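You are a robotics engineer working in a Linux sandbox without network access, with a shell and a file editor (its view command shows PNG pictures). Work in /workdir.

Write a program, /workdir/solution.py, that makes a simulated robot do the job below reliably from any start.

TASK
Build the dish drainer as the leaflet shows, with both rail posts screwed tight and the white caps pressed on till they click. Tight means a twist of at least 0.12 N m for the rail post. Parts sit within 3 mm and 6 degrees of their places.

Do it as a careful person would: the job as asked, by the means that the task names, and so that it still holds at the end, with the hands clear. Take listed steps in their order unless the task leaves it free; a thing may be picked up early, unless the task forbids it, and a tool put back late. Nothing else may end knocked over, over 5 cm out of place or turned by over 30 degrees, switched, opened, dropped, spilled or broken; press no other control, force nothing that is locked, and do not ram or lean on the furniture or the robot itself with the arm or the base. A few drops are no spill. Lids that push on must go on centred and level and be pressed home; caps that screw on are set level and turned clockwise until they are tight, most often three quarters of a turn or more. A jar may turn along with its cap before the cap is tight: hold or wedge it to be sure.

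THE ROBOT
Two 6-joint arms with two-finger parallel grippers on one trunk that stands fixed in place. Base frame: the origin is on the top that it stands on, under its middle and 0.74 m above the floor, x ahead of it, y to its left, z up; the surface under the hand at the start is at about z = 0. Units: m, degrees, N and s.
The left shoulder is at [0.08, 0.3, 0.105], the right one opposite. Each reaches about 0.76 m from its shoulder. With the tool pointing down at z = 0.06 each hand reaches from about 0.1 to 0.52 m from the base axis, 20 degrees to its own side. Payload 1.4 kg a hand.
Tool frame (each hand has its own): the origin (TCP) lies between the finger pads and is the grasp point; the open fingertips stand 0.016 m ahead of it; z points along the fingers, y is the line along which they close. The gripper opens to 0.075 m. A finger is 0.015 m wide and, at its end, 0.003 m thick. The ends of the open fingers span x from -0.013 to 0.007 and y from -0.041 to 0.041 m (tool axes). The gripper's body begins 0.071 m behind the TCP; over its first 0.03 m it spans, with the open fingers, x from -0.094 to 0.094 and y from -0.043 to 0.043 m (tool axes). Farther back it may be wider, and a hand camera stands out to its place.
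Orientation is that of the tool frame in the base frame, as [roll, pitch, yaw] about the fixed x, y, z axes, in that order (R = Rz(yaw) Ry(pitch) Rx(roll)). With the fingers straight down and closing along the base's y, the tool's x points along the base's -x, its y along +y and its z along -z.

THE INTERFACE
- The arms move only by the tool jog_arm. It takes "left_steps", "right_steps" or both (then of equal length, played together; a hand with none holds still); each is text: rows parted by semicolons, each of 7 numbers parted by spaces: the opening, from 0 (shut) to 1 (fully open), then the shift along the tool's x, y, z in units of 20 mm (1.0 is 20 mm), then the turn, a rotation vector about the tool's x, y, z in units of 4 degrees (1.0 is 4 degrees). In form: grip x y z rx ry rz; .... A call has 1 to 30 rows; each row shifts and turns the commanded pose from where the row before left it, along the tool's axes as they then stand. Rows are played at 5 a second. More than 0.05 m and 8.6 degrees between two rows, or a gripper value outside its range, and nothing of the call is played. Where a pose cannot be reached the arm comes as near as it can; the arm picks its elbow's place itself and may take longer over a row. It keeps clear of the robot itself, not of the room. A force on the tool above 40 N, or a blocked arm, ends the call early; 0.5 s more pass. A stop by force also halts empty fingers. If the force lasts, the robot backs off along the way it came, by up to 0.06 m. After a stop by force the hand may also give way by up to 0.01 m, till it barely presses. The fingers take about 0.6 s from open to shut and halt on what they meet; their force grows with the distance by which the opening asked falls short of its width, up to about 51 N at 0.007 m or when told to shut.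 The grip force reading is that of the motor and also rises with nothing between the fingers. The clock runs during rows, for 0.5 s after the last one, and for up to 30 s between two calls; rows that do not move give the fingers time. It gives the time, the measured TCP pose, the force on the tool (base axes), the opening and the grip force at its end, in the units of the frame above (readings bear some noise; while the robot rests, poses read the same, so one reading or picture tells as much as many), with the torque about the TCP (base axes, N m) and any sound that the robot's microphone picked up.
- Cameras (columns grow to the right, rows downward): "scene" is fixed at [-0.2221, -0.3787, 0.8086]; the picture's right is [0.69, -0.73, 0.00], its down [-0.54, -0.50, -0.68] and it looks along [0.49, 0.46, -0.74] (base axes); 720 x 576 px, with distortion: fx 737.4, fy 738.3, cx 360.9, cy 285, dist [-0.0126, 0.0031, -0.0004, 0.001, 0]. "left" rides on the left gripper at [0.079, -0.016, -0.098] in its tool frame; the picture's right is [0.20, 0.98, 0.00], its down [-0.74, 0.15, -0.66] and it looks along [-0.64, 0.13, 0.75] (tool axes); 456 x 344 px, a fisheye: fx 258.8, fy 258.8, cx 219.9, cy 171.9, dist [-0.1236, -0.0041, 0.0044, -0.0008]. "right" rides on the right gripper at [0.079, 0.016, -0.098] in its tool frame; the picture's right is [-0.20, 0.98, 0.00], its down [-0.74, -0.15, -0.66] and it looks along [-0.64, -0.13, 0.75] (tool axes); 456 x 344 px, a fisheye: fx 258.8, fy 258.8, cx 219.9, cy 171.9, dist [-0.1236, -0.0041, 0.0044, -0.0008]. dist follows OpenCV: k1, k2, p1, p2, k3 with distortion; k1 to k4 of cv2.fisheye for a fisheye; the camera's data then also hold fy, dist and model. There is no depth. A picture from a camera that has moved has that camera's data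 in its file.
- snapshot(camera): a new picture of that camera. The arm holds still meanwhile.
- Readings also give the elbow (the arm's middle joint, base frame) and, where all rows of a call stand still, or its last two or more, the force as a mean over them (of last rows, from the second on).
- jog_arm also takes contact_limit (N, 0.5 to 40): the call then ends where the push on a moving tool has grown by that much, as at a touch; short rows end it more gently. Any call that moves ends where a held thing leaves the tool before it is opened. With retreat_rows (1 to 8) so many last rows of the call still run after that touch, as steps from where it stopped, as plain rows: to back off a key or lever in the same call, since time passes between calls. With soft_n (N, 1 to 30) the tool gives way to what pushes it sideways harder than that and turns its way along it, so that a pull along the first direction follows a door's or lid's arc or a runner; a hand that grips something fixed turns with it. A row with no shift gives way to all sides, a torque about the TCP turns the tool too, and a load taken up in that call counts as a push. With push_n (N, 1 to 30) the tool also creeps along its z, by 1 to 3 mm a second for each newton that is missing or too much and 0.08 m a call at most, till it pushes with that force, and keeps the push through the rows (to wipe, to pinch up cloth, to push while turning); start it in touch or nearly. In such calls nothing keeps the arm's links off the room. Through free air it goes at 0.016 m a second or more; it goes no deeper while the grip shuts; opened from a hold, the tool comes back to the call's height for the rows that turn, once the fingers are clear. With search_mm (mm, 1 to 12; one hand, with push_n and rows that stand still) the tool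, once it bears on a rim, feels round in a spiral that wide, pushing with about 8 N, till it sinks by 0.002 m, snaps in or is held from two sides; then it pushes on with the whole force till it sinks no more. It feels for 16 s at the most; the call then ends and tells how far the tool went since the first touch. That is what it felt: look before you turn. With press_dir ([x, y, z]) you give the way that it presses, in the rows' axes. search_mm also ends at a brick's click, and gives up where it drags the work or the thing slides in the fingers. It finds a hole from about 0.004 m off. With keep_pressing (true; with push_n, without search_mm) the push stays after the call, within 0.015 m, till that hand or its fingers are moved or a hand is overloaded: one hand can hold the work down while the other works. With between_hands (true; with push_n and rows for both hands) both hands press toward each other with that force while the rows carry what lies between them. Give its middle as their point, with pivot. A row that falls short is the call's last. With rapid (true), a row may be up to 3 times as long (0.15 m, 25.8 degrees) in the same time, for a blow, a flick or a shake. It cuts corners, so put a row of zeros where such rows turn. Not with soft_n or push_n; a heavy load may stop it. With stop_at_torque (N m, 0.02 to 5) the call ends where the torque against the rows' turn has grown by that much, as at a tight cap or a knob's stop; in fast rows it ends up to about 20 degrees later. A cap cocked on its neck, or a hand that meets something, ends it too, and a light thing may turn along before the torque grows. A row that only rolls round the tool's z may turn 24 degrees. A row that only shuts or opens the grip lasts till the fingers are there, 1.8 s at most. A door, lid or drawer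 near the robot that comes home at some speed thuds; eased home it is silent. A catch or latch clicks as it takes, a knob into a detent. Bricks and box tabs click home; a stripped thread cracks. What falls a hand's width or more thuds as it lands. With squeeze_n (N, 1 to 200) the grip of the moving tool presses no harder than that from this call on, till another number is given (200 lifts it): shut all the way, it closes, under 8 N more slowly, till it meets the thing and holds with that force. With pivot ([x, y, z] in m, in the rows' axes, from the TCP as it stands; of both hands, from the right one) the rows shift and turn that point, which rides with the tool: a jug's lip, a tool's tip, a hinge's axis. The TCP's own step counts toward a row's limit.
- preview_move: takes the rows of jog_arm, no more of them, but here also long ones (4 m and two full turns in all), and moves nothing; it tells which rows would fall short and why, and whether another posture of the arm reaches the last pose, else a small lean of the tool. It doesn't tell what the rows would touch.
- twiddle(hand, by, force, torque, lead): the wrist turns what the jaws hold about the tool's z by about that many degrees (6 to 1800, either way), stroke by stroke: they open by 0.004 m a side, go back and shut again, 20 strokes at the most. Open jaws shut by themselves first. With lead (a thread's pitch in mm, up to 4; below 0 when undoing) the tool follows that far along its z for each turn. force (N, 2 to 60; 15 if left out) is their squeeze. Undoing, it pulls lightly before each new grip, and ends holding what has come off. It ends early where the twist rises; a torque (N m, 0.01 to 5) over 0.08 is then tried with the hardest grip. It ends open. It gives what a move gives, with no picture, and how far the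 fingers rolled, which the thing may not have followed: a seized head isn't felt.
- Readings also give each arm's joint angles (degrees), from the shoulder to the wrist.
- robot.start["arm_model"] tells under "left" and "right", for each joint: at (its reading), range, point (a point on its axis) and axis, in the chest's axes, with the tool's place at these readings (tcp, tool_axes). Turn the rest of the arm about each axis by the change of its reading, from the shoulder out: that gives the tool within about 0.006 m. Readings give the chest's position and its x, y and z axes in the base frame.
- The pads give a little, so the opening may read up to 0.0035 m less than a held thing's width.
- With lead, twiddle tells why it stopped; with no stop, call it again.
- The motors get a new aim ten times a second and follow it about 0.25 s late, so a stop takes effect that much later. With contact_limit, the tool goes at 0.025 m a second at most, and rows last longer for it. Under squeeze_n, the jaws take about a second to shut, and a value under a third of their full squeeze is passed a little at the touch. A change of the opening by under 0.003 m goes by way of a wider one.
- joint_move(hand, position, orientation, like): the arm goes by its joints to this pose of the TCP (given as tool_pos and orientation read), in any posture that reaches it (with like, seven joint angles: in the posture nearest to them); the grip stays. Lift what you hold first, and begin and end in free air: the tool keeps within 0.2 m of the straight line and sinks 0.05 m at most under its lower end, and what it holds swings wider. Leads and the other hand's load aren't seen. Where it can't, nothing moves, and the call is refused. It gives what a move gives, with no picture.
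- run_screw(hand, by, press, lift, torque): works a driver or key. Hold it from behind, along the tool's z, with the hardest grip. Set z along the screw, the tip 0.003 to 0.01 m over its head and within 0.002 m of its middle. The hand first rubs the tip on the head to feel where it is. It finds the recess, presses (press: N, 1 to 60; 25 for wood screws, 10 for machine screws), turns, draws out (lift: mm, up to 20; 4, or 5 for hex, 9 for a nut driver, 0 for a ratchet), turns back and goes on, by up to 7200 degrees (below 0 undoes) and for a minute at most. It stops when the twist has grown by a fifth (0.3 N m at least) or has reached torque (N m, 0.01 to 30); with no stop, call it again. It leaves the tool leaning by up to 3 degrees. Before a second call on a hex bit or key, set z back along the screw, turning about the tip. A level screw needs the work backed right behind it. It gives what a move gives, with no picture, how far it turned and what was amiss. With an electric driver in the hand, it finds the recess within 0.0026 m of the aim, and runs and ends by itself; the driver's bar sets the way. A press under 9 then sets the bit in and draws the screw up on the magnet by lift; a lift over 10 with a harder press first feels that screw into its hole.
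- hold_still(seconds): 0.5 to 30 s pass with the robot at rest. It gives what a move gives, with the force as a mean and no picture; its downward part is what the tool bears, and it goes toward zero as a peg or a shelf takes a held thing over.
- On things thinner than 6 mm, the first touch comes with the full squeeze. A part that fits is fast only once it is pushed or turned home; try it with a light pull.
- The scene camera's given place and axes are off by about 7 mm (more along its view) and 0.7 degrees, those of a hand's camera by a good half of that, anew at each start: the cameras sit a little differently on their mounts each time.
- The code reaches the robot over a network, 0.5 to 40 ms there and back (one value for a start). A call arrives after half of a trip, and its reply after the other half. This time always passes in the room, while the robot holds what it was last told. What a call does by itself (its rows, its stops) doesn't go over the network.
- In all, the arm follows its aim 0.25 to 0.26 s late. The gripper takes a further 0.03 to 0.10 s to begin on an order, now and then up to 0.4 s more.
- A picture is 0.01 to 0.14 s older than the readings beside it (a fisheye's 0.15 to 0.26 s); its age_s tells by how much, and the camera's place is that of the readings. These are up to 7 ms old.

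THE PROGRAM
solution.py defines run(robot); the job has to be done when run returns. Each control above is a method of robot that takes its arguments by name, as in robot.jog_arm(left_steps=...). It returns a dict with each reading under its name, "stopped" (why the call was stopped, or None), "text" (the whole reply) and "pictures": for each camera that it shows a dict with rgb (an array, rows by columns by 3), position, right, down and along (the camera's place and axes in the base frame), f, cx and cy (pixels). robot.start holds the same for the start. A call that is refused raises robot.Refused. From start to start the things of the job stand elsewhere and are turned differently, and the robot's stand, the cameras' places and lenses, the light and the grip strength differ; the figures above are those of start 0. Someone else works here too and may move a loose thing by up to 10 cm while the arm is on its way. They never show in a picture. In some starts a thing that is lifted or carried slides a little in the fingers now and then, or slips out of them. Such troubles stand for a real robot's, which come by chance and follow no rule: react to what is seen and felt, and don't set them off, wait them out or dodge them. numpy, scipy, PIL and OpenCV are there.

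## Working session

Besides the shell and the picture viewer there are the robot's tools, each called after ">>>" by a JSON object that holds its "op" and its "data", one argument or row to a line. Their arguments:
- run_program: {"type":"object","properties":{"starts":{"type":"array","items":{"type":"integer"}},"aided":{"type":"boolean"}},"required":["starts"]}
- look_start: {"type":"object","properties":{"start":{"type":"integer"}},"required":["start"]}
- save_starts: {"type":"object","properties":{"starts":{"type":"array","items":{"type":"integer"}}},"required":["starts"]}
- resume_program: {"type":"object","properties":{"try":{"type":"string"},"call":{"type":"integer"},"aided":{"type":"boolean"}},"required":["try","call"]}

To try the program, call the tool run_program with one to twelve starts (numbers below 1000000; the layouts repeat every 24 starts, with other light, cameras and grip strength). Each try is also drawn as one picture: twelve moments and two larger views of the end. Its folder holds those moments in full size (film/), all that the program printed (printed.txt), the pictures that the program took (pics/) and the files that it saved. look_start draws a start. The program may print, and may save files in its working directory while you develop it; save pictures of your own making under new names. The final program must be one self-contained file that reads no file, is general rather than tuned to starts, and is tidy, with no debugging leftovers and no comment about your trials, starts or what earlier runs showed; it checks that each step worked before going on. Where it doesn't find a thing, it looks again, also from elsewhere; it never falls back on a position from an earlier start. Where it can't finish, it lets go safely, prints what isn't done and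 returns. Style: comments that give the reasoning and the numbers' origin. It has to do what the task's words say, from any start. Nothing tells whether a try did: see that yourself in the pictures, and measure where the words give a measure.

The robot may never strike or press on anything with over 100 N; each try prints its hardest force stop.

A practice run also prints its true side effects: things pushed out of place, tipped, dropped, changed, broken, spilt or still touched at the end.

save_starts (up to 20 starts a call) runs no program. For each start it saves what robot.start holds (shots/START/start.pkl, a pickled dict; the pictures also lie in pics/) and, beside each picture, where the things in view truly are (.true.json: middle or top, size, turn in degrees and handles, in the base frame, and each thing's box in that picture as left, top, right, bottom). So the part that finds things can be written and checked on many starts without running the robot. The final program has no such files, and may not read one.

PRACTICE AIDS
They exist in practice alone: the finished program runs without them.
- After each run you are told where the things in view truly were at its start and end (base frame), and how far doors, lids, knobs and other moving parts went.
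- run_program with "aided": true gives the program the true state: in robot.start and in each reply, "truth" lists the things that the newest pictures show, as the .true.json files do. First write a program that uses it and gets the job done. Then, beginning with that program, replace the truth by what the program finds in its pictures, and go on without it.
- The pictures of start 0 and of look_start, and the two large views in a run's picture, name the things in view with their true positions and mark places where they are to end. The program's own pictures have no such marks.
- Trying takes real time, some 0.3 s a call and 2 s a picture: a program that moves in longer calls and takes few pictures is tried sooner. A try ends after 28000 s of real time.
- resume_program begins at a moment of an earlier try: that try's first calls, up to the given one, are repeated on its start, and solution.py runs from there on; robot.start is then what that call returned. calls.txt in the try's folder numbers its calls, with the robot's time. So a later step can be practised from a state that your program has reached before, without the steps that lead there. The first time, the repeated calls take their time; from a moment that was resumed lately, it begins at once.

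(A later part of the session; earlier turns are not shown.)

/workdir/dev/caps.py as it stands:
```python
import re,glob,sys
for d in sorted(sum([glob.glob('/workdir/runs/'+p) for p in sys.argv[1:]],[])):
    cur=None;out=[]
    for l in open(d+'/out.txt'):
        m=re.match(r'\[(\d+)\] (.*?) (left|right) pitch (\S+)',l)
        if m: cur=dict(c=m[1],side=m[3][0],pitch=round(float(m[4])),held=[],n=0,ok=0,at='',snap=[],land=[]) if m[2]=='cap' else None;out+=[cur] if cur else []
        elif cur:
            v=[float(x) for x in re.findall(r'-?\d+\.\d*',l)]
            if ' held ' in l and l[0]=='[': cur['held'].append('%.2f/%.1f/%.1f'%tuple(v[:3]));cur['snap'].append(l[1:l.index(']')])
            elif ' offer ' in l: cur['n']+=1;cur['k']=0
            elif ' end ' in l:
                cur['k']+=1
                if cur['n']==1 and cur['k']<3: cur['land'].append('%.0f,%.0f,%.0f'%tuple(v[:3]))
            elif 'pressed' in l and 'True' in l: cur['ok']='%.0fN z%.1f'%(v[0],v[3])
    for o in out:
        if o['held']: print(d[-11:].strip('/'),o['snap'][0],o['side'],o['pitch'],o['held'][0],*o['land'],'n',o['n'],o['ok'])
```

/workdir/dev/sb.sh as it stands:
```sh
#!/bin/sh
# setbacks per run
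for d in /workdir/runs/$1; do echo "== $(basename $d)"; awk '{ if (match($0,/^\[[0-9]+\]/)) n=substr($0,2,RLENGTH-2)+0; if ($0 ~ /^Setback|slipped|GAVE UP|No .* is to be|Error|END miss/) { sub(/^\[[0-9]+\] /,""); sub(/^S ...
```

>>> {"op": "run_program", "data": {
  "starts": [37,68,5,25,26,27,28,30,31,33,34,35]
}}

```text
start 37: the program ran to its end; ended at 1886 s after 1094 calls; force stops 0; side effects: none; picture: runs/032_start37/film.png
truly, at the start (base frame, m): drainer base middle [0.317, 0.069, 0.014], turned 90.0 degrees; plate peg middle [0.208, 0.341, 0.054], turned -90.0 degrees; plate peg middle [0.253, 0.341, 0.054], turned -90.0 degrees; plate peg middle [0.298, 0.341, 0.054], turned -90.0 degrees; plate peg middle [0.343, 0.342, 0.054], turned -90.0 degrees; plate peg middle [0.388, 0.342, 0.054], turned -90.0 degrees; plate peg middle [0.208, 0.287, 0.054], turned -90.0 degrees; plate peg middle [0.253, 0.287, 0.054], turned -90.0 degrees; plate peg middle [0.298, 0.287, 0.054], turned -90.0 degrees; plate peg middle [0.343, 0.288, 0.054], turned -90.0 degrees; plate peg middle [0.388, 0.288, 0.054], turned -90.0 degrees; glass peg middle [0.278, -0.169, 0.074], turned -96.0 degrees; glass peg middle [0.327, -0.174, 0.074], turned -96.0 degrees; glass peg middle [0.377, -0.179, 0.074], turned -96.0 degrees; cloth rail middle [0.076, 0.153, 0.008], turned 159.0 degrees; cutlery cup middle [0.146, -0.014, 0.05], turned 62.0 degrees
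truly, at the end (base frame, m): drainer base middle [0.314, 0.068, 0.014], turned 90.0 degrees; plate peg middle [0.299, 0.093, 0.058], turned -24.0 degrees; plate peg middle [0.368, -0.068, 0.058], turned 144.0 degrees; plate peg middle [0.368, -0.027, 0.058], turned 168.0 degrees; plate peg middle [0.369, 0.053, 0.058], turned 167.0 degrees; plate peg middle [0.369, 0.093, 0.058], turned 167.0 degrees; plate peg middle [0.298, -0.067, 0.058], turned 84.0 degrees; plate peg middle [0.299, -0.027, 0.058], turned 95.0 degrees; plate peg middle [0.299, 0.013, 0.058], turned 36.0 degrees; plate peg middle [0.299, 0.053, 0.058], turned 24.0 degrees; plate peg middle [0.369, 0.013, 0.058], turned 179.0 degrees; glass peg middle [0.375, 0.198, 0.078], turned -101.0 degrees; glass peg middle [0.375, 0.133, 0.078], turned -146.0 degrees; glass peg middle [0.299, 0.133, 0.078], turned 79.0 degrees; cloth rail middle [0.246, 0.033, 0.151], turned 90.0 degrees; cutlery cup middle [0.285, 0.191, 0.06], turned 119.0 degrees

start 68: the program ran to its end; ended at 2731 s after 1582 calls; force stops 0; side effects: none; picture: runs/032_start68/film.png
truly, at the start (base frame, m): drainer base middle [0.302, 0.064, 0.014], turned -97.0 degrees; plate peg middle [0.267, 0.387, 0.054], turned -100.0 degrees; plate peg middle [0.311, 0.379, 0.054], turned -100.0 degrees; plate peg middle [0.355, 0.371, 0.054], turned -100.0 degrees; plate peg middle [0.4, 0.362, 0.054], turned -100.0 degrees; plate peg middle [0.444, 0.354, 0.054], turned -100.0 degrees; plate peg middle [0.257, 0.334, 0.054], turned -100.0 degrees; plate peg middle [0.301, 0.326, 0.054], turned -100.0 degrees; plate peg middle [0.346, 0.317, 0.054], turned -100.0 degrees; plate peg middle [0.39,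 0.309, 0.054], turned -100.0 degrees; plate peg middle [0.434, 0.301, 0.054], turned -100.0 degrees; glass peg middle [-0.13, -0.231, 0.006], turned 104.0 degrees; glass peg middle [0.13, -0.148, 0.006], turned -87.0 degrees; glass peg middle [0.236, -0.127, 0.006], turned 60.0 degrees; cloth rail middle [0.158, 0.083, 0.008], turned -88.0 degrees; cutlery cup middle [0.049, -0.112, 0.05], turned -7.0 degrees
truly, at the end (base frame, m): drainer base middle [0.295, 0.061, 0.014], turned -97.0 degrees; plate peg middle [0.328, 0.193, 0.058], turned -176.0 degrees; plate peg middle [0.238, 0.044, 0.058], turned 160.0 degrees; plate peg middle [0.248, 0.123, 0.058], turned 161.0 degrees; plate peg middle [0.253, 0.163, 0.058], turned 160.0 degrees; plate peg middle [0.258, 0.202, 0.058], turned -56.0 degrees; plate peg middle [0.307, 0.034, 0.058], turned -150.0 degrees; plate peg middle [0.312, 0.074, 0.058], turned -161.0 degrees; plate peg middle [0.317, 0.114, 0.058], turned -139.0 degrees; plate peg middle [0.323, 0.154, 0.058], turned -139.0 degrees; plate peg middle [0.242, 0.083, 0.058], turned -175.0 degrees; glass peg middle [0.227, 0.004, 0.078], turned -133.0 degrees; glass peg middle [0.219, -0.06, 0.078], turned 88.0 degrees; glass peg middle [0.302, -0.005, 0.078], turned 139.0 degrees; cloth rail middle [0.367, 0.087, 0.151], turned -97.0 degrees; cutlery cup middle [0.309, -0.064, 0.06], turned -36.0 degrees

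start 5: the program ran to its end; ended at 1501 s after 937 calls; force stops 0; side effects: none; picture: runs/032_start5/film.png
truly, at the start (base frame, m): drainer base middle [0.381, 0.094, 0.014], turned -88.0 degrees; plate peg middle [0.287, 0.418, 0.054], turned -99.0 degrees; plate peg middle [0.332, 0.412, 0.054], turned -99.0 degrees; plate peg middle [0.376, 0.405, 0.054], turned -99.0 degrees; plate peg middle [0.421, 0.398, 0.054], turned -99.0 degrees; plate peg middle [0.465, 0.392, 0.054], turned -99.0 degrees; plate peg middle [0.279, 0.365, 0.054], turned -99.0 degrees; plate peg middle [0.324, 0.358, 0.054], turned -99.0 degrees; plate peg middle [0.368, 0.352, 0.054], turned -99.0 degrees; plate peg middle [0.413, 0.345, 0.054], turned -99.0 degrees; plate peg middle [0.457, 0.338, 0.054], turned -99.0 degrees; glass peg middle [0.275, -0.143, 0.074], turned -86.0 degrees; glass peg middle [0.325, -0.14, 0.074], turned -86.0 degrees; glass peg middle [0.375, -0.137, 0.074], turned -86.0 degrees; cloth rail middle [0.232, 0.147, 0.008], turned -82.0 degrees; cutlery cup middle [0.131, -0.02, 0.05], turned -81.0 degrees
truly, at the end (base frame, m): drainer base middle [0.372, 0.096, 0.014], turned -87.0 degrees; plate peg middle [0.319, 0.068, 0.058], turned -179.0 degrees; plate peg middle [0.314, 0.148, 0.058], turned 172.0 degrees; plate peg middle [0.389, 0.072, 0.058], turned -140.0 degrees; plate peg middle [0.387, 0.112, 0.058], turned -141.0 degrees; plate peg middle [0.384, 0.152, 0.058], turned -141.0 degrees; plate peg middle [0.382, 0.192, 0.058], turned -141.0 degrees; plate peg middle [0.317, 0.108, 0.058], turned -177.0 degrees; glass peg middle [0.391, 0.032, 0.078], turned -100.0 degrees; glass peg middle [0.32,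 -0.037, 0.078], turned -73.0 degrees; glass peg middle [0.316, 0.028, 0.078], turned -73.0 degrees; cloth rail middle [0.438, 0.135, 0.151], turned -87.0 degrees; cutlery cup middle [0.409, -0.025, 0.06], turned -124.0 degrees; peg cap middle [0.32, -0.037, 0.144], turned -109.0 degrees; peg cap middle [0.391, 0.032, 0.144], turned 109.0 degrees; peg cap middle [0.316, 0.028, 0.144], turned 28.0 degrees

start 25: the program ran to its end; ended at 1465 s after 920 calls; force stops 0; side effects: none; picture: runs/032_start25/film.png
truly, at the start (base frame, m): drainer base middle [0.372, 0.199, 0.014], turned -85.0 degrees; plate peg middle [0.248, 0.473, 0.054], turned -89.0 degrees; plate peg middle [0.293, 0.474, 0.054], turned -89.0 degrees; plate peg middle [0.338, 0.475, 0.054], turned -89.0 degrees; plate peg middle [0.383, 0.476, 0.054], turned -89.0 degrees; plate peg middle [0.428, 0.477, 0.054], turned -89.0 degrees; plate peg middle [0.249, 0.419, 0.054], turned -89.0 degrees; plate peg middle [0.294, 0.42, 0.054], turned -89.0 degrees; plate peg middle [0.339, 0.421, 0.054], turned -89.0 degrees; plate peg middle [0.384, 0.422, 0.054], turned -89.0 degrees; plate peg middle [0.429, 0.423, 0.054], turned -89.0 degrees; glass peg middle [0.325, -0.023, 0.074], turned -88.0 degrees; glass peg middle [0.375, -0.021, 0.074], turned -88.0 degrees; glass peg middle [0.424, -0.019, 0.074], turned -88.0 degrees; cloth rail middle [0.202, 0.26, 0.008], turned -77.0 degrees; cutlery cup middle [0.206, -0.058, 0.05], turned -136.0 degrees
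truly, at the end (base frame, m): drainer base middle [0.369, 0.199, 0.014], turned -84.0 degrees; plate peg middle [0.371, 0.335, 0.058], turned -162.0 degrees; plate peg middle [0.317, 0.169, 0.058], turned -176.0 degrees; plate peg middle [0.309, 0.249, 0.058], turned 135.0 degrees; plate peg middle [0.305, 0.288, 0.058], turned 149.0 degrees; plate peg middle [0.301, 0.328, 0.058], turned -55.0 degrees; plate peg middle [0.386, 0.176, 0.058], turned -149.0 degrees; plate peg middle [0.382, 0.216, 0.058], turned -151.0 degrees; plate peg middle [0.379, 0.256, 0.058], turned -127.0 degrees; plate peg middle [0.375, 0.295, 0.058], turned -128.0 degrees; plate peg middle [0.312, 0.209, 0.058], turned -175.0 degrees; glass peg middle [0.39, 0.136, 0.078], turned -20.0 degrees; glass peg middle [0.322, 0.064, 0.078], turned -94.0 degrees; glass peg middle [0.316, 0.129, 0.078], turned -140.0 degrees; cloth rail middle [0.432, 0.241, 0.151], turned -84.0 degrees; cutlery cup middle [0.41, 0.08, 0.06], turned -149.0 degrees

start 26: the program ran to its end; ended at 1504 s after 928 calls; force stops 0; side effects: none; picture: runs/032_start26/film.png
truly, at the start (base frame, m): drainer base middle [0.363, 0.114, 0.014], turned -92.0 degrees; plate peg middle [0.248, 0.403, 0.054], turned -99.0 degrees; plate peg middle [0.293, 0.396, 0.054], turned -99.0 degrees; plate peg middle [0.337, 0.389, 0.054], turned -99.0 degrees; plate peg middle [0.382, 0.382, 0.054], turned -99.0 degrees; plate peg middle [0.426, 0.375, 0.054], turned -99.0 degrees; plate peg middle [0.24, 0.35, 0.054], turned -99.0 degrees; plate peg middle [0.284, 0.343, 0.054], turned -99.0 degrees; plate peg middle [0.329, 0.336, 0.054], turned -99.0 degrees; plate peg middle [0.373, 0.328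, 0.054], turned -99.0 degrees; plate peg middle [0.412, 0.317, 0.054], turned -98.0 degrees; glass peg middle [0.265, -0.13, 0.074], turned -92.0 degrees; glass peg middle [0.315, -0.132, 0.074], turned -92.0 degrees; glass peg middle [0.365, -0.133, 0.074], turned -92.0 degrees; cloth rail middle [0.225, 0.046, 0.008], turned -96.0 degrees; cutlery cup middle [0.16, -0.125, 0.05], turned -3.0 degrees
truly, at the end (base frame, m): drainer base middle [0.36, 0.115, 0.014], turned -92.0 degrees; plate peg middle [0.304, 0.091, 0.058], turned 116.0 degrees; plate peg middle [0.305, 0.131, 0.058], turned 117.0 degrees; plate peg middle [0.306, 0.171, 0.058], turned 143.0 degrees; plate peg middle [0.308, 0.211, 0.058], turned -51.0 degrees; plate peg middle [0.31, 0.251, 0.058], turned -26.0 degrees; plate peg middle [0.374, 0.089, 0.058], turned -158.0 degrees; plate peg middle [0.375, 0.129, 0.058], turned -146.0 degrees; plate peg middle [0.377, 0.169, 0.058], turned -133.0 degrees; plate peg middle [0.378, 0.209, 0.058], turned -122.0 degrees; plate peg middle [0.379, 0.249, 0.058], turned -123.0 degrees; glass peg middle [0.373, 0.049, 0.078], turned -12.0 degrees; glass peg middle [0.298, 0.052, 0.078], turned -59.0 degrees; glass peg middle [0.295, -0.013, 0.078], turned -58.0 degrees; cloth rail middle [0.429, 0.147, 0.151], turned -92.0 degrees; cutlery cup middle [0.385, -0.009, 0.06], turned -12.0 degrees

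start 27: the program ran to its end; ended at 1400 s after 880 calls; force stops 0; side effects: none; picture: runs/032_start27/film.png
truly, at the start (base frame, m): drainer base middle [0.392, 0.104, 0.014], turned -90.0 degrees; plate peg middle [0.192, 0.424, 0.054], turned -101.0 degrees; plate peg middle [0.236, 0.415, 0.054], turned -101.0 degrees; plate peg middle [0.28, 0.406, 0.054], turned -101.0 degrees; plate peg middle [0.325, 0.397, 0.054], turned -101.0 degrees; plate peg middle [0.369, 0.388, 0.054], turned -101.0 degrees; plate peg middle [0.182, 0.371, 0.054], turned -101.0 degrees; plate peg middle [0.226, 0.362, 0.054], turned -101.0 degrees; plate peg middle [0.27, 0.353, 0.054], turned -101.0 degrees; plate peg middle [0.314, 0.344, 0.054], turned -101.0 degrees; plate peg middle [0.358, 0.335, 0.054], turned -101.0 degrees; glass peg middle [0.301, -0.109, 0.074], turned -105.0 degrees; glass peg middle [0.349, -0.122, 0.074], turned -105.0 degrees; glass peg middle [0.397, -0.135, 0.074], turned -105.0 degrees; cloth rail middle [0.236, 0.156, 0.008], turned -93.0 degrees; cutlery cup middle [0.14, -0.028, 0.05], turned 151.0 degrees
truly, at the end (base frame, m): drainer base middle [0.387, 0.105, 0.014], turned -90.0 degrees; plate peg middle [0.331, 0.16, 0.058], turned 131.0 degrees; plate peg middle [0.332, 0.08, 0.058], turned 145.0 degrees; plate peg middle [0.332, 0.12, 0.058], turned 156.0 degrees; plate peg middle [0.332, 0.2, 0.058], turned -169.0 degrees; plate peg middle [0.331, 0.24, 0.058], turned -36.0 degrees; plate peg middle [0.401, 0.16, 0.058], turned -180.0 degrees; plate peg middle [0.402, 0.08, 0.058], turned 178.0 degrees; plate peg middle [0.401, 0.12, 0.058], turned -156.0 degrees; plate peg middle [0.401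, 0.201, 0.058], turned -144.0 degrees; plate peg middle [0.402, 0.24, 0.058], turned -132.0 degrees; glass peg middle [0.402, 0.04, 0.078], turned -57.0 degrees; glass peg middle [0.327, -0.025, 0.078], turned -100.0 degrees; glass peg middle [0.327, 0.04, 0.078], turned -101.0 degrees; cloth rail middle [0.454, 0.141, 0.151], turned -90.0 degrees; cutlery cup middle [0.416, -0.017, 0.06], turned 97.0 degrees

start 28: the program ran to its end; ended at 1391 s after 888 calls; force stops 0; side effects: none; picture: runs/032_start28/film.png
truly, at the start (base frame, m): drainer base middle [0.366, 0.061, 0.014], turned -97.0 degrees; plate peg middle [0.216, 0.336, 0.054], turned -80.0 degrees; plate peg middle [0.26, 0.344, 0.054], turned -80.0 degrees; plate peg middle [0.304, 0.352, 0.054], turned -80.0 degrees; plate peg middle [0.349, 0.36, 0.054], turned -80.0 degrees; plate peg middle [0.393, 0.368, 0.054], turned -80.0 degrees; plate peg middle [0.225, 0.283, 0.054], turned -80.0 degrees; plate peg middle [0.27, 0.291, 0.054], turned -80.0 degrees; plate peg middle [0.314, 0.299, 0.054], turned -80.0 degrees; plate peg middle [0.358, 0.307, 0.054], turned -80.0 degrees; plate peg middle [0.403, 0.315, 0.054], turned -80.0 degrees; glass peg middle [0.339, -0.232, 0.074], turned -91.0 degrees; glass peg middle [0.389, -0.232, 0.074], turned -91.0 degrees; glass peg middle [0.439, -0.233, 0.074], turned -91.0 degrees; cloth rail middle [0.144, 0.107, 0.008], turned -74.0 degrees; cutlery cup middle [0.266, -0.194, 0.05], turned 6.0 degrees
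truly, at the end (base frame, m): drainer base middle [0.361, 0.06, 0.014], turned -98.0 degrees; plate peg middle [0.388, 0.152, 0.058], turned -140.0 degrees; plate peg middle [0.393, 0.192, 0.058], turned -128.0 degrees; plate peg middle [0.308, 0.082, 0.058], turned -163.0 degrees; plate peg middle [0.319, 0.161, 0.058], turned -43.0 degrees; plate peg middle [0.324, 0.201, 0.058], turned -32.0 degrees; plate peg middle [0.372, 0.034, 0.058], turned -128.0 degrees; plate peg middle [0.378, 0.073, 0.058], turned -136.0 degrees; plate peg middle [0.383, 0.113, 0.058], turned -103.0 degrees; plate peg middle [0.303, 0.043, 0.058], turned -127.0 degrees; plate peg middle [0.313, 0.122, 0.058], turned -176.0 degrees; glass peg middle [0.367, -0.006, 0.078], turned -106.0 degrees; glass peg middle [0.293, 0.004, 0.078], turned -41.0 degrees; glass peg middle [0.284, -0.061, 0.078], turned -61.0 degrees; cloth rail middle [0.433, 0.086, 0.151], turned -98.0 degrees; cutlery cup middle [0.374, -0.065, 0.06], turned 22.0 degrees

start 30: the program ran to its end; ended at 1524 s after 946 calls; force stops 0; side effects: none; picture: runs/032_start30/film.png
truly, at the start (base frame, m): drainer base middle [0.333, 0.087, 0.014], turned -90.0 degrees; plate peg middle [0.28, 0.403, 0.054], turned -91.0 degrees; plate peg middle [0.325, 0.401, 0.054], turned -91.0 degrees; plate peg middle [0.37, 0.4, 0.054], turned -91.0 degrees; plate peg middle [0.415, 0.399, 0.054], turned -91.0 degrees; plate peg middle [0.46, 0.398, 0.054], turned -91.0 degrees; plate peg middle [0.279, 0.349, 0.054], turned -91.0 degrees; plate peg middle [0.324, 0.348, 0.054], turned -91.0 degrees; plate peg middle [0.369, 0.346, 0.054], turned -91.0 degrees; plate peg middle [0.414,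 0.345, 0.054], turned -91.0 degrees; plate peg middle [0.459, 0.344, 0.054], turned -91.0 degrees; glass peg middle [0.289, -0.116, 0.074], turned -90.0 degrees; glass peg middle [0.339, -0.116, 0.074], turned -90.0 degrees; glass peg middle [0.389, -0.116, 0.074], turned -90.0 degrees; cloth rail middle [0.083, 0.189, 0.008], turned 170.0 degrees; cutlery cup middle [0.185, -0.22, 0.05], turned -166.0 degrees
truly, at the end (base frame, m): drainer base middle [0.327, 0.091, 0.014], turned -89.0 degrees; plate peg middle [0.341, 0.186, 0.058], turned 167.0 degrees; plate peg middle [0.272, 0.066, 0.058], turned 130.0 degrees; plate peg middle [0.272, 0.105, 0.058], turned 146.0 degrees; plate peg middle [0.271, 0.186, 0.058], turned 97.0 degrees; plate peg middle [0.27, 0.225, 0.058], turned 144.0 degrees; plate peg middle [0.342, 0.066, 0.058], turned -130.0 degrees; plate peg middle [0.342, 0.106, 0.058], turned -131.0 degrees; plate peg middle [0.341, 0.146, 0.058], turned -131.0 degrees; plate peg middle [0.34, 0.226, 0.058], turned -107.0 degrees; plate peg middle [0.271, 0.146, 0.058], turned -179.0 degrees; glass peg middle [0.343, 0.026, 0.078], turned -121.0 degrees; glass peg middle [0.268, 0.025, 0.078], turned -57.0 degrees; glass peg middle [0.269, -0.04, 0.078], turned -51.0 degrees; cloth rail middle [0.394, 0.127, 0.151], turned -89.0 degrees; cutlery cup middle [0.358, -0.031, 0.06], turned -125.0 degrees

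start 31: the program ran to its end; ended at 1474 s after 935 calls; force stops 0; side effects: none; picture: runs/032_start31/film.png
truly, at the start (base frame, m): drainer base middle [0.37, 0.111, 0.014], turned -93.0 degrees; plate peg middle [0.225, 0.407, 0.054], turned -102.0 degrees; plate peg middle [0.269, 0.398, 0.054], turned -102.0 degrees; plate peg middle [0.313, 0.389, 0.054], turned -102.0 degrees; plate peg middle [0.357, 0.379, 0.054], turned -102.0 degrees; plate peg middle [0.214, 0.354, 0.054], turned -102.0 degrees; plate peg middle [0.258, 0.345, 0.054], turned -102.0 degrees; plate peg middle [0.302, 0.336, 0.054], turned -102.0 degrees; plate peg middle [0.346, 0.327, 0.054], turned -102.0 degrees; glass peg middle [0.283, -0.154, 0.074], turned -60.0 degrees; glass peg middle [0.327, -0.129, 0.074], turned -60.0 degrees; glass peg middle [0.37, -0.104, 0.074], turned -60.0 degrees; cloth rail middle [0.236, 0.12, 0.008], turned -95.0 degrees; cutlery cup middle [0.095, 0.101, 0.05], turned 141.0 degrees; peg cap middle [0.495, -0.177, 0.011], turned 50.0 degrees; peg cap middle [0.18, 0.059, 0.011], turned -13.0 degrees
truly, at the end (base frame, m): drainer base middle [0.361, 0.114, 0.014], turned -92.0 degrees; plate peg middle [0.308, 0.171, 0.058], turned 129.0 degrees; plate peg middle [0.305, 0.091, 0.058], turned 144.0 degrees; plate peg middle [0.307, 0.131, 0.058], turned 166.0 degrees; plate peg middle [0.309, 0.211, 0.058], turned -170.0 degrees; plate peg middle [0.311, 0.251, 0.058], turned -37.0 degrees; plate peg middle [0.378, 0.168, 0.058], turned 178.0 degrees; plate peg middle [0.375, 0.088, 0.058], turned -159.0 degrees; plate peg middle [0.377, 0.129, 0.058], turned -179.0 degrees; plate peg middle [0.379,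 0.209, 0.058], turned -148.0 degrees; plate peg middle [0.381, 0.248, 0.058], turned -133.0 degrees; glass peg middle [0.374, 0.049, 0.078], turned -78.0 degrees; glass peg middle [0.299, 0.051, 0.078], turned -35.0 degrees; glass peg middle [0.297, -0.014, 0.078], turned -36.0 degrees; cloth rail middle [0.43, 0.146, 0.151], turned -92.0 degrees; cutlery cup middle [0.387, -0.009, 0.06], turned 85.0 degrees

start 33: the program ran to its end; ended at 1455 s after 903 calls; force stops 0; side effects: none; picture: runs/032_start33/film.png
truly, at the start (base frame, m): drainer base middle [0.368, 0.114, 0.014], turned -93.0 degrees; plate peg middle [0.235, 0.414, 0.054], turned -99.0 degrees; plate peg middle [0.279, 0.407, 0.054], turned -99.0 degrees; plate peg middle [0.324, 0.4, 0.054], turned -99.0 degrees; plate peg middle [0.368, 0.394, 0.054], turned -99.0 degrees; plate peg middle [0.413, 0.387, 0.054], turned -99.0 degrees; plate peg middle [0.226, 0.36, 0.054], turned -99.0 degrees; plate peg middle [0.271, 0.354, 0.054], turned -99.0 degrees; plate peg middle [0.315, 0.347, 0.054], turned -99.0 degrees; plate peg middle [0.36, 0.34, 0.054], turned -99.0 degrees; plate peg middle [0.399, 0.336, 0.054], turned -98.0 degrees; glass peg middle [0.336, -0.109, 0.074], turned -92.0 degrees; glass peg middle [0.386, -0.111, 0.074], turned -92.0 degrees; glass peg middle [0.436, -0.113, 0.074], turned -92.0 degrees; cloth rail middle [0.164, 0.099, 0.008], turned -86.0 degrees; cutlery cup middle [0.54, -0.183, 0.05], turned 109.0 degrees
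truly, at the end (base frame, m): drainer base middle [0.36, 0.115, 0.014], turned -94.0 degrees; plate peg middle [0.303, 0.094, 0.058], turned 149.0 degrees; plate peg middle [0.306, 0.133, 0.058], turned 116.0 degrees; plate peg middle [0.309, 0.173, 0.058], turned 126.0 degrees; plate peg middle [0.311, 0.213, 0.058], turned -52.0 degrees; plate peg middle [0.314, 0.253, 0.058], turned -16.0 degrees; plate peg middle [0.374, 0.089, 0.058], turned -172.0 degrees; plate peg middle [0.376, 0.129, 0.058], turned -149.0 degrees; plate peg middle [0.379, 0.169, 0.058], turned -148.0 degrees; plate peg middle [0.381, 0.209, 0.058], turned -136.0 degrees; plate peg middle [0.384, 0.249, 0.058], turned -128.0 degrees; glass peg middle [0.371, 0.049, 0.078], turned -60.0 degrees; glass peg middle [0.296, 0.054, 0.078], turned -62.0 degrees; glass peg middle [0.292, -0.011, 0.078], turned -56.0 degrees; cloth rail middle [0.43, 0.146, 0.151], turned -94.0 degrees; cutlery cup middle [0.382, -0.009, 0.06], turned 136.0 degrees

start 34: the program ran to its end; ended at 1477 s after 896 calls; force stops 0; side effects: none; picture: runs/032_start34/film.png
truly, at the start (base frame, m): drainer base middle [0.372, 0.217, 0.014], turned -89.0 degrees; plate peg middle [0.282, 0.502, 0.054], turned -82.0 degrees; plate peg middle [0.327, 0.508, 0.054], turned -82.0 degrees; plate peg middle [0.371, 0.514, 0.054], turned -82.0 degrees; plate peg middle [0.416, 0.521, 0.054], turned -82.0 degrees; plate peg middle [0.46, 0.527, 0.054], turned -82.0 degrees; plate peg middle [0.289, 0.449, 0.054], turned -82.0 degrees; plate peg middle [0.334, 0.455, 0.054], turned -82.0 degrees; plate peg middle [0.379, 0.461, 0.054], turned -82.0 degrees; plate peg middle [0.423, 0.467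, 0.054], turned -82.0 degrees; plate peg middle [0.468, 0.473, 0.054], turned -82.0 degrees; glass peg middle [0.235, -0.061, 0.074], turned -82.0 degrees; glass peg middle [0.285, -0.053, 0.074], turned -82.0 degrees; glass peg middle [0.334, -0.046, 0.074], turned -82.0 degrees; cloth rail middle [0.181, 0.272, 0.008], turned -84.0 degrees; cutlery cup middle [0.142, -0.032, 0.05], turned 16.0 degrees
truly, at the end (base frame, m): drainer base middle [0.364, 0.216, 0.014], turned -89.0 degrees; plate peg middle [0.377, 0.311, 0.058], turned -143.0 degrees; plate peg middle [0.376, 0.352, 0.058], turned -142.0 degrees; plate peg middle [0.308, 0.23, 0.058], turned 145.0 degrees; plate peg middle [0.306, 0.31, 0.058], turned 168.0 degrees; plate peg middle [0.306, 0.351, 0.058], turned 145.0 degrees; plate peg middle [0.379, 0.191, 0.058], turned -119.0 degrees; plate peg middle [0.378, 0.232, 0.058], turned -133.0 degrees; plate peg middle [0.378, 0.272, 0.058], turned -131.0 degrees; plate peg middle [0.309, 0.19, 0.058], turned -119.0 degrees; plate peg middle [0.307, 0.27, 0.058], turned -179.0 degrees; glass peg middle [0.38, 0.152, 0.078], turned -11.0 degrees; glass peg middle [0.305, 0.15, 0.078], turned -76.0 degrees; glass peg middle [0.306, 0.085, 0.078], turned -46.0 degrees; cloth rail middle [0.431, 0.252, 0.151], turned -89.0 degrees; cutlery cup middle [0.396, 0.094, 0.06], turned -16.0 degrees

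start 35: the program ran to its end; ended at 1527 s after 941 calls; force stops 0; side effects: none; picture: runs/032_start35/film.png
truly, at the start (base frame, m): drainer base middle [0.363, 0.072, 0.014], turned -85.0 degrees; plate peg middle [0.227, 0.35, 0.054], turned -70.0 degrees; plate peg middle [0.269, 0.366, 0.054], turned -70.0 degrees; plate peg middle [0.312, 0.381, 0.054], turned -70.0 degrees; plate peg middle [0.354, 0.397, 0.054], turned -70.0 degrees; plate peg middle [0.396, 0.412, 0.054], turned -70.0 degrees; plate peg middle [0.246, 0.3, 0.054], turned -70.0 degrees; plate peg middle [0.288, 0.315, 0.054], turned -70.0 degrees; plate peg middle [0.33, 0.33, 0.054], turned -70.0 degrees; plate peg middle [0.373, 0.346, 0.054], turned -70.0 degrees; plate peg middle [0.415, 0.361, 0.054], turned -70.0 degrees; glass peg middle [0.322, -0.181, 0.074], turned -71.0 degrees; glass peg middle [0.37, -0.164, 0.074], turned -71.0 degrees; glass peg middle [0.417, -0.148, 0.074], turned -71.0 degrees; cloth rail middle [0.133, 0.294, 0.008], turned 90.0 degrees; cutlery cup middle [0.185, -0.098, 0.05], turned 131.0 degrees
truly, at the end (base frame, m): drainer base middle [0.362, 0.073, 0.014], turned -85.0 degrees; plate peg middle [0.371, 0.128, 0.058], turned -139.0 degrees; plate peg middle [0.364, 0.208, 0.058], turned -115.0 degrees; plate peg middle [0.305, 0.082, 0.058], turned -150.0 degrees; plate peg middle [0.302, 0.122, 0.058], turned -152.0 degrees; plate peg middle [0.294, 0.202, 0.058], turned 148.0 degrees; plate peg middle [0.379, 0.049, 0.058], turned -137.0 degrees; plate peg middle [0.375, 0.089, 0.058], turned -102.0 degrees; plate peg middle [0.368, 0.168, 0.058], turned -90.0 degrees; plate peg middle [0.309, 0.043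, 0.058], turned -139.0 degrees; plate peg middle [0.298, 0.162, 0.058], turned -175.0 degrees; glass peg middle [0.383, 0.009, 0.078], turned -74.0 degrees; glass peg middle [0.315, -0.063, 0.078], turned -52.0 degrees; glass peg middle [0.309, 0.002, 0.078], turned -28.0 degrees; cloth rail middle [0.426, 0.115, 0.151], turned 96.0 degrees; cutlery cup middle [0.403, -0.047, 0.06], turned 122.0 degrees
```

```bash
cd /workdir && dev/sb.sh '032_*' 2>&1 | cut -c1-220 | head -80; python3 dev/caps.py '032_*' 2>&1 | cut -c1-200 | head -60
```

```text
== 032_start25
 cap does not show where it was. 879
 END missing 0 1464.80 920
== 032_start26
 cap does not show where it was. 889
 END missing 0 1504.10 928
== 032_start27
 END missing 0 1399.80 880
== 032_start28
 END missing 0 1391.20 888
== 032_start30
 cloth rail does not show where it was. 314
 cap does not show where it was. 865
 END missing 0 1523.50 946
== 032_start31
 cap does not show where it was. 861
 END missing 0 1473.70 935
== 032_start33
 END missing 0 1454.80 903
== 032_start34
 END missing 0 1476.60 896
== 032_start35
 END missing 0 1527.00 941
== 032_start37
 left arm was held up (stopped in row 10 (left hand): the held thing le 346
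 The cutlery cup has slipped out of the left hand. 346
 cutlery cup is not between the fingers. 415
 cap does not show where it was. 930
 right arm was held up (out of reach). 1010
 END missing 0 1886.10 1094
== 032_start5
 cap does not show where it was. 872
 left arm was held up (out of reach). 898,910
 END missing 0 1501.10 937
== 032_start68
 cap does not go into its place. 908,993,1083,1163,1253,1342,1424,1511
 GAVE UP cap 1511
 END missing 1 2731.40 1582
032_start25 813 l 26 0.65/0.3/1.7 -5,-1,-3 16,0,-8 n 1 6N z-2.0
032_start25 851 l 42 0.67/1.1/1.1 -5,1,-3 15,2,-9 n 1 6N z-1.8
032_start25 909 r 42 0.48/1.3/0.2 -7,1,1 16,-0,-6 n 1 6N z0.0
032_start26 824 r 34 0.76/0.3/-0.2 -6,-1,-0 16,3,-6 n 1 6N z-0.9
032_start26 864 r 26 0.71/-0.3/4.5 -4,-1,-2 13,1,-8 n 1 6N z-1.9
032_start26 920 r 26 0.61/-0.4/5.7 -5,-0,-3 14,1,-9 n 1 6N z-2.4
032_start27 794 l 26 0.55/0.4/1.2 -6,1,-2 16,-3,-7 n 1 6N z-2.6
032_start27 835 l 26 0.54/1.0/0.2 -6,1,-1 18,0,-6 n 1 6N z-1.8
032_start27 871 l 26 0.52/0.3/1.1 -6,0,-1 17,-1,-6 n 1 6N z-1.6
032_start28 811 l 34 0.73/0.2/2.7 -4,-1,-3 14,1,-9 n 1 6N z-1.1
032_start28 847 l 26 0.64/1.0/-0.1 -5,0,-1 17,-2,-6 n 1 6N z-0.8
032_start28 880 r 26 0.38/-0.0/0.9 -6,-0,-1 15,-1,-3 n 1 6N z-0.1
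032_start30 837 l 26 0.54/0.5/0.8 -5,0,-2 16,-1,-7 n 1 6N z-1.3
032_start30 896 r 34 0.65/-0.4/3.2 -4,-0,-4 14,-1,-9 n 1 6N z-1.1
032_start30 934 l -30 0.22/0.0/0.4 -5,0,-2 14,-2,-5 n 1 6N z-1.7
032_start31 830 l 26 0.56/0.1/0.2 -5,-1,-2 16,1,-6 n 1 6N z-1.1
032_start31 893 l 26 0.63/0.3/-0.4 -5,-0,-2 17,2,-6 n 1 6N z-1.5
032_start31 926 r 26 0.59/-0.4/2.3 -5,1,-1 15,-0,-7 n 1 6N z-1.0
032_start33 822 l 26 0.58/0.1/2.1 -6,-1,-2 16,-1,-8 n 1 6N z-1.6
032_start33 858 l -14 0.64/0.1/0.6 -5,0,-1 14,2,-6 n 1 6N z-1.1
032_start33 895 r 26 0.36/-0.1/0.5 -5,0,-0 17,1,-5 n 1 6N z-0.1
032_start34 817 l -22 0.73/0.1/1.2 -5,0,-1 15,1,-6 n 1 6N z-2.0
032_start34 854 l 26 0.72/0.7/-0.1 -5,-0,0 16,-1,-6 n 1 6N z-1.1
032_start34 888 l 26 0.52/0.7/1.4 -5,0,-2 16,-1,-8 n 1 6N z-1.5
032_start35 861 l 26 0.56/-0.0/1.1 -5,-0,-1 17,1,-7 n 1 6N z-1.1
032_start35 897 r 26 0.58/0.4/0.0 -6,-1,-1 16,1,-5 n 1 6N z-0.6
032_start35 933 l 34 0.73/1.3/2.0 -4,-0,-1 18,1,-6 n 1 6N z-1.4
032_start37 962 l 34 0.47/0.4/0.8 -6,-0,-2 11,-1,-3 n 3 6N z-1.4
032_start37 1026 r 2 0.57/-0.1/-0.2 n 0 0
032_start37 1047 l 26 0.52/0.1/0.2 -6,0,-1 16,-1,-6 n 1 6N z-0.4
032_start37 1086 l -22 0.73/0.2/0.6 -5,-0,-1 13,1,-3 n 1 6N z-0.2
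032_start5 804 l 26 0.54/-0.2/-0.8 -5,-0,-1 17,0,-6 n 1 6N z-0.8
032_start5 843 l 26 0.48/1.1/0.1 -5,0,-0 18,-0,-5 n 1 6N z-0.9
032_start5 929 l 42 0.60/2.2/1.2 -6,-0,-1 18,1,-7 n 1 6N z-1.2
032_start68 842 l 26 0.48/-0.4/-0.2 -5,1,-1 17,-3,-7 n 6 0
032_start68 928 r 26 0.70/-0.2/-0.0 -6,-1,-1 16,-0,-4 n 6 0
032_start68 1011 l 26 0.52/0.5/1.0 -5,-0,-2 14,-1,-7 n 6 0
032_start68 1101 r 26 0.68/0.9/0.6 -5,0,-1 16,3,-6 n 6 0
032_start68 1182 l 26 0.48/-0.2/0.5 -5,-1,-2 16,4,-7 n 6 0
032_start68 1271 r 26 0.48/-0.1/-0.2 -6,-1,-1 15,-1,-6 n 6 0
032_start68 1359 r 34 0.71/0.4/-0.8 -6,-0,-1 17,-2,-6 n 6 0
032_start68 1442 l 34 0.62/0.3/0.6 -6,0,-2 16,1,-7 n 6 0
032_start68 1539 l 26 0.56/-0.4/0.2 -6,1,-1 16,-1,-6 n 1 6N z-1.3
032_start68 1573 r 26 0.71/-0.0/2.2 -5,0,-1 17,-1,-6 n 1 6N z-1.0
```

```bash
cd /workdir; wc -l src/*; cat build.sh; cat dev/k2.py
```

```text
Run 026 (starts 0,1,2,4,5,6,7,10,17,22): 7/10 complete (17: rail, 1 and 5: a cap). /tmp/src_026
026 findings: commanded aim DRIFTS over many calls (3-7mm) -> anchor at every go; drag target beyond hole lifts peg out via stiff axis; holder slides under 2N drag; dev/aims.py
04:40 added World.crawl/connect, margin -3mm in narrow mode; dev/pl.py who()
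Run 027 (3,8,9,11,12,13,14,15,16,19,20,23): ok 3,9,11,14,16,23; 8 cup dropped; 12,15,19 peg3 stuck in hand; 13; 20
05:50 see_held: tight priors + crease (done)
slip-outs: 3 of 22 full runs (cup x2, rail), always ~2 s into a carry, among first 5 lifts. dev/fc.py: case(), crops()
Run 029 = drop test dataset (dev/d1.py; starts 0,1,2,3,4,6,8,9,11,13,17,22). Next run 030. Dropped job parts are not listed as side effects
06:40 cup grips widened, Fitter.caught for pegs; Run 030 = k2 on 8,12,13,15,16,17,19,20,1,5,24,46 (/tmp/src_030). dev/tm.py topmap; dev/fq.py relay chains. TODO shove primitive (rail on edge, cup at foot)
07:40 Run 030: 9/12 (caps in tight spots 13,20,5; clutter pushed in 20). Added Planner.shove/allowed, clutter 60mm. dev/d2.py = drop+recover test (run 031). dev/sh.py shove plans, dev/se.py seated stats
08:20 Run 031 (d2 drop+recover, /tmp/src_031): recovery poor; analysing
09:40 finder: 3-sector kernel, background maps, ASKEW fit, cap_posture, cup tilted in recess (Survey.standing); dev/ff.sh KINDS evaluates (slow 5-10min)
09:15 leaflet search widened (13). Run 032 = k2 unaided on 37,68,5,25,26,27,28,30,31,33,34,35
    96 src/10_geom.py
   151 src/20_view.py
   314 src/30_arm.py
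   154 src/40_base.py
   197 src/50_parts.py
   225 src/60_world.py
   265 src/70_find.py
   286 src/75_survey.py
   278 src/80_plan.py
   318 src/85_fit.py
   104 src/90_job.py
  2388 total
#!/bin/sh
cd /workdir; if [ -n "$1" ]; then cat src/*.py dev/logwrap.py "$@" > solution.py; else cat src/*.py > solution.py; fi; python3 -m py_compile solution.py


# whole job, but go on after failures
TRIES = 8
def main(robot):
    job = G['j'] = resumed(robot.r, *FROM) if FROM else Job(robot)
    if not FROM: job.persist(job.survey.first_look)
    goals, bad = sites(job.survey.base), 0
    for count, goal in enumerate(goals):
        if any(p.fitted and goal.has(p) for p in job.world.of(goal.kind)): continue
        checkpoint(job)
        if count and (goal.kind is not goals[count - 1].kind or goal.kind in (POST, CAP)): job.persist(job.survey.review)
        if not job.persist(job.advance, goal):
            trace('GAVE UP', goal.kind.name); job.persist(job.withdraw); bad += 1
            if bad > 1: break
    job.persist(job.withdraw); trace('END missing', bad, max(a.reply['clock'] for a in job.world.arms))
```

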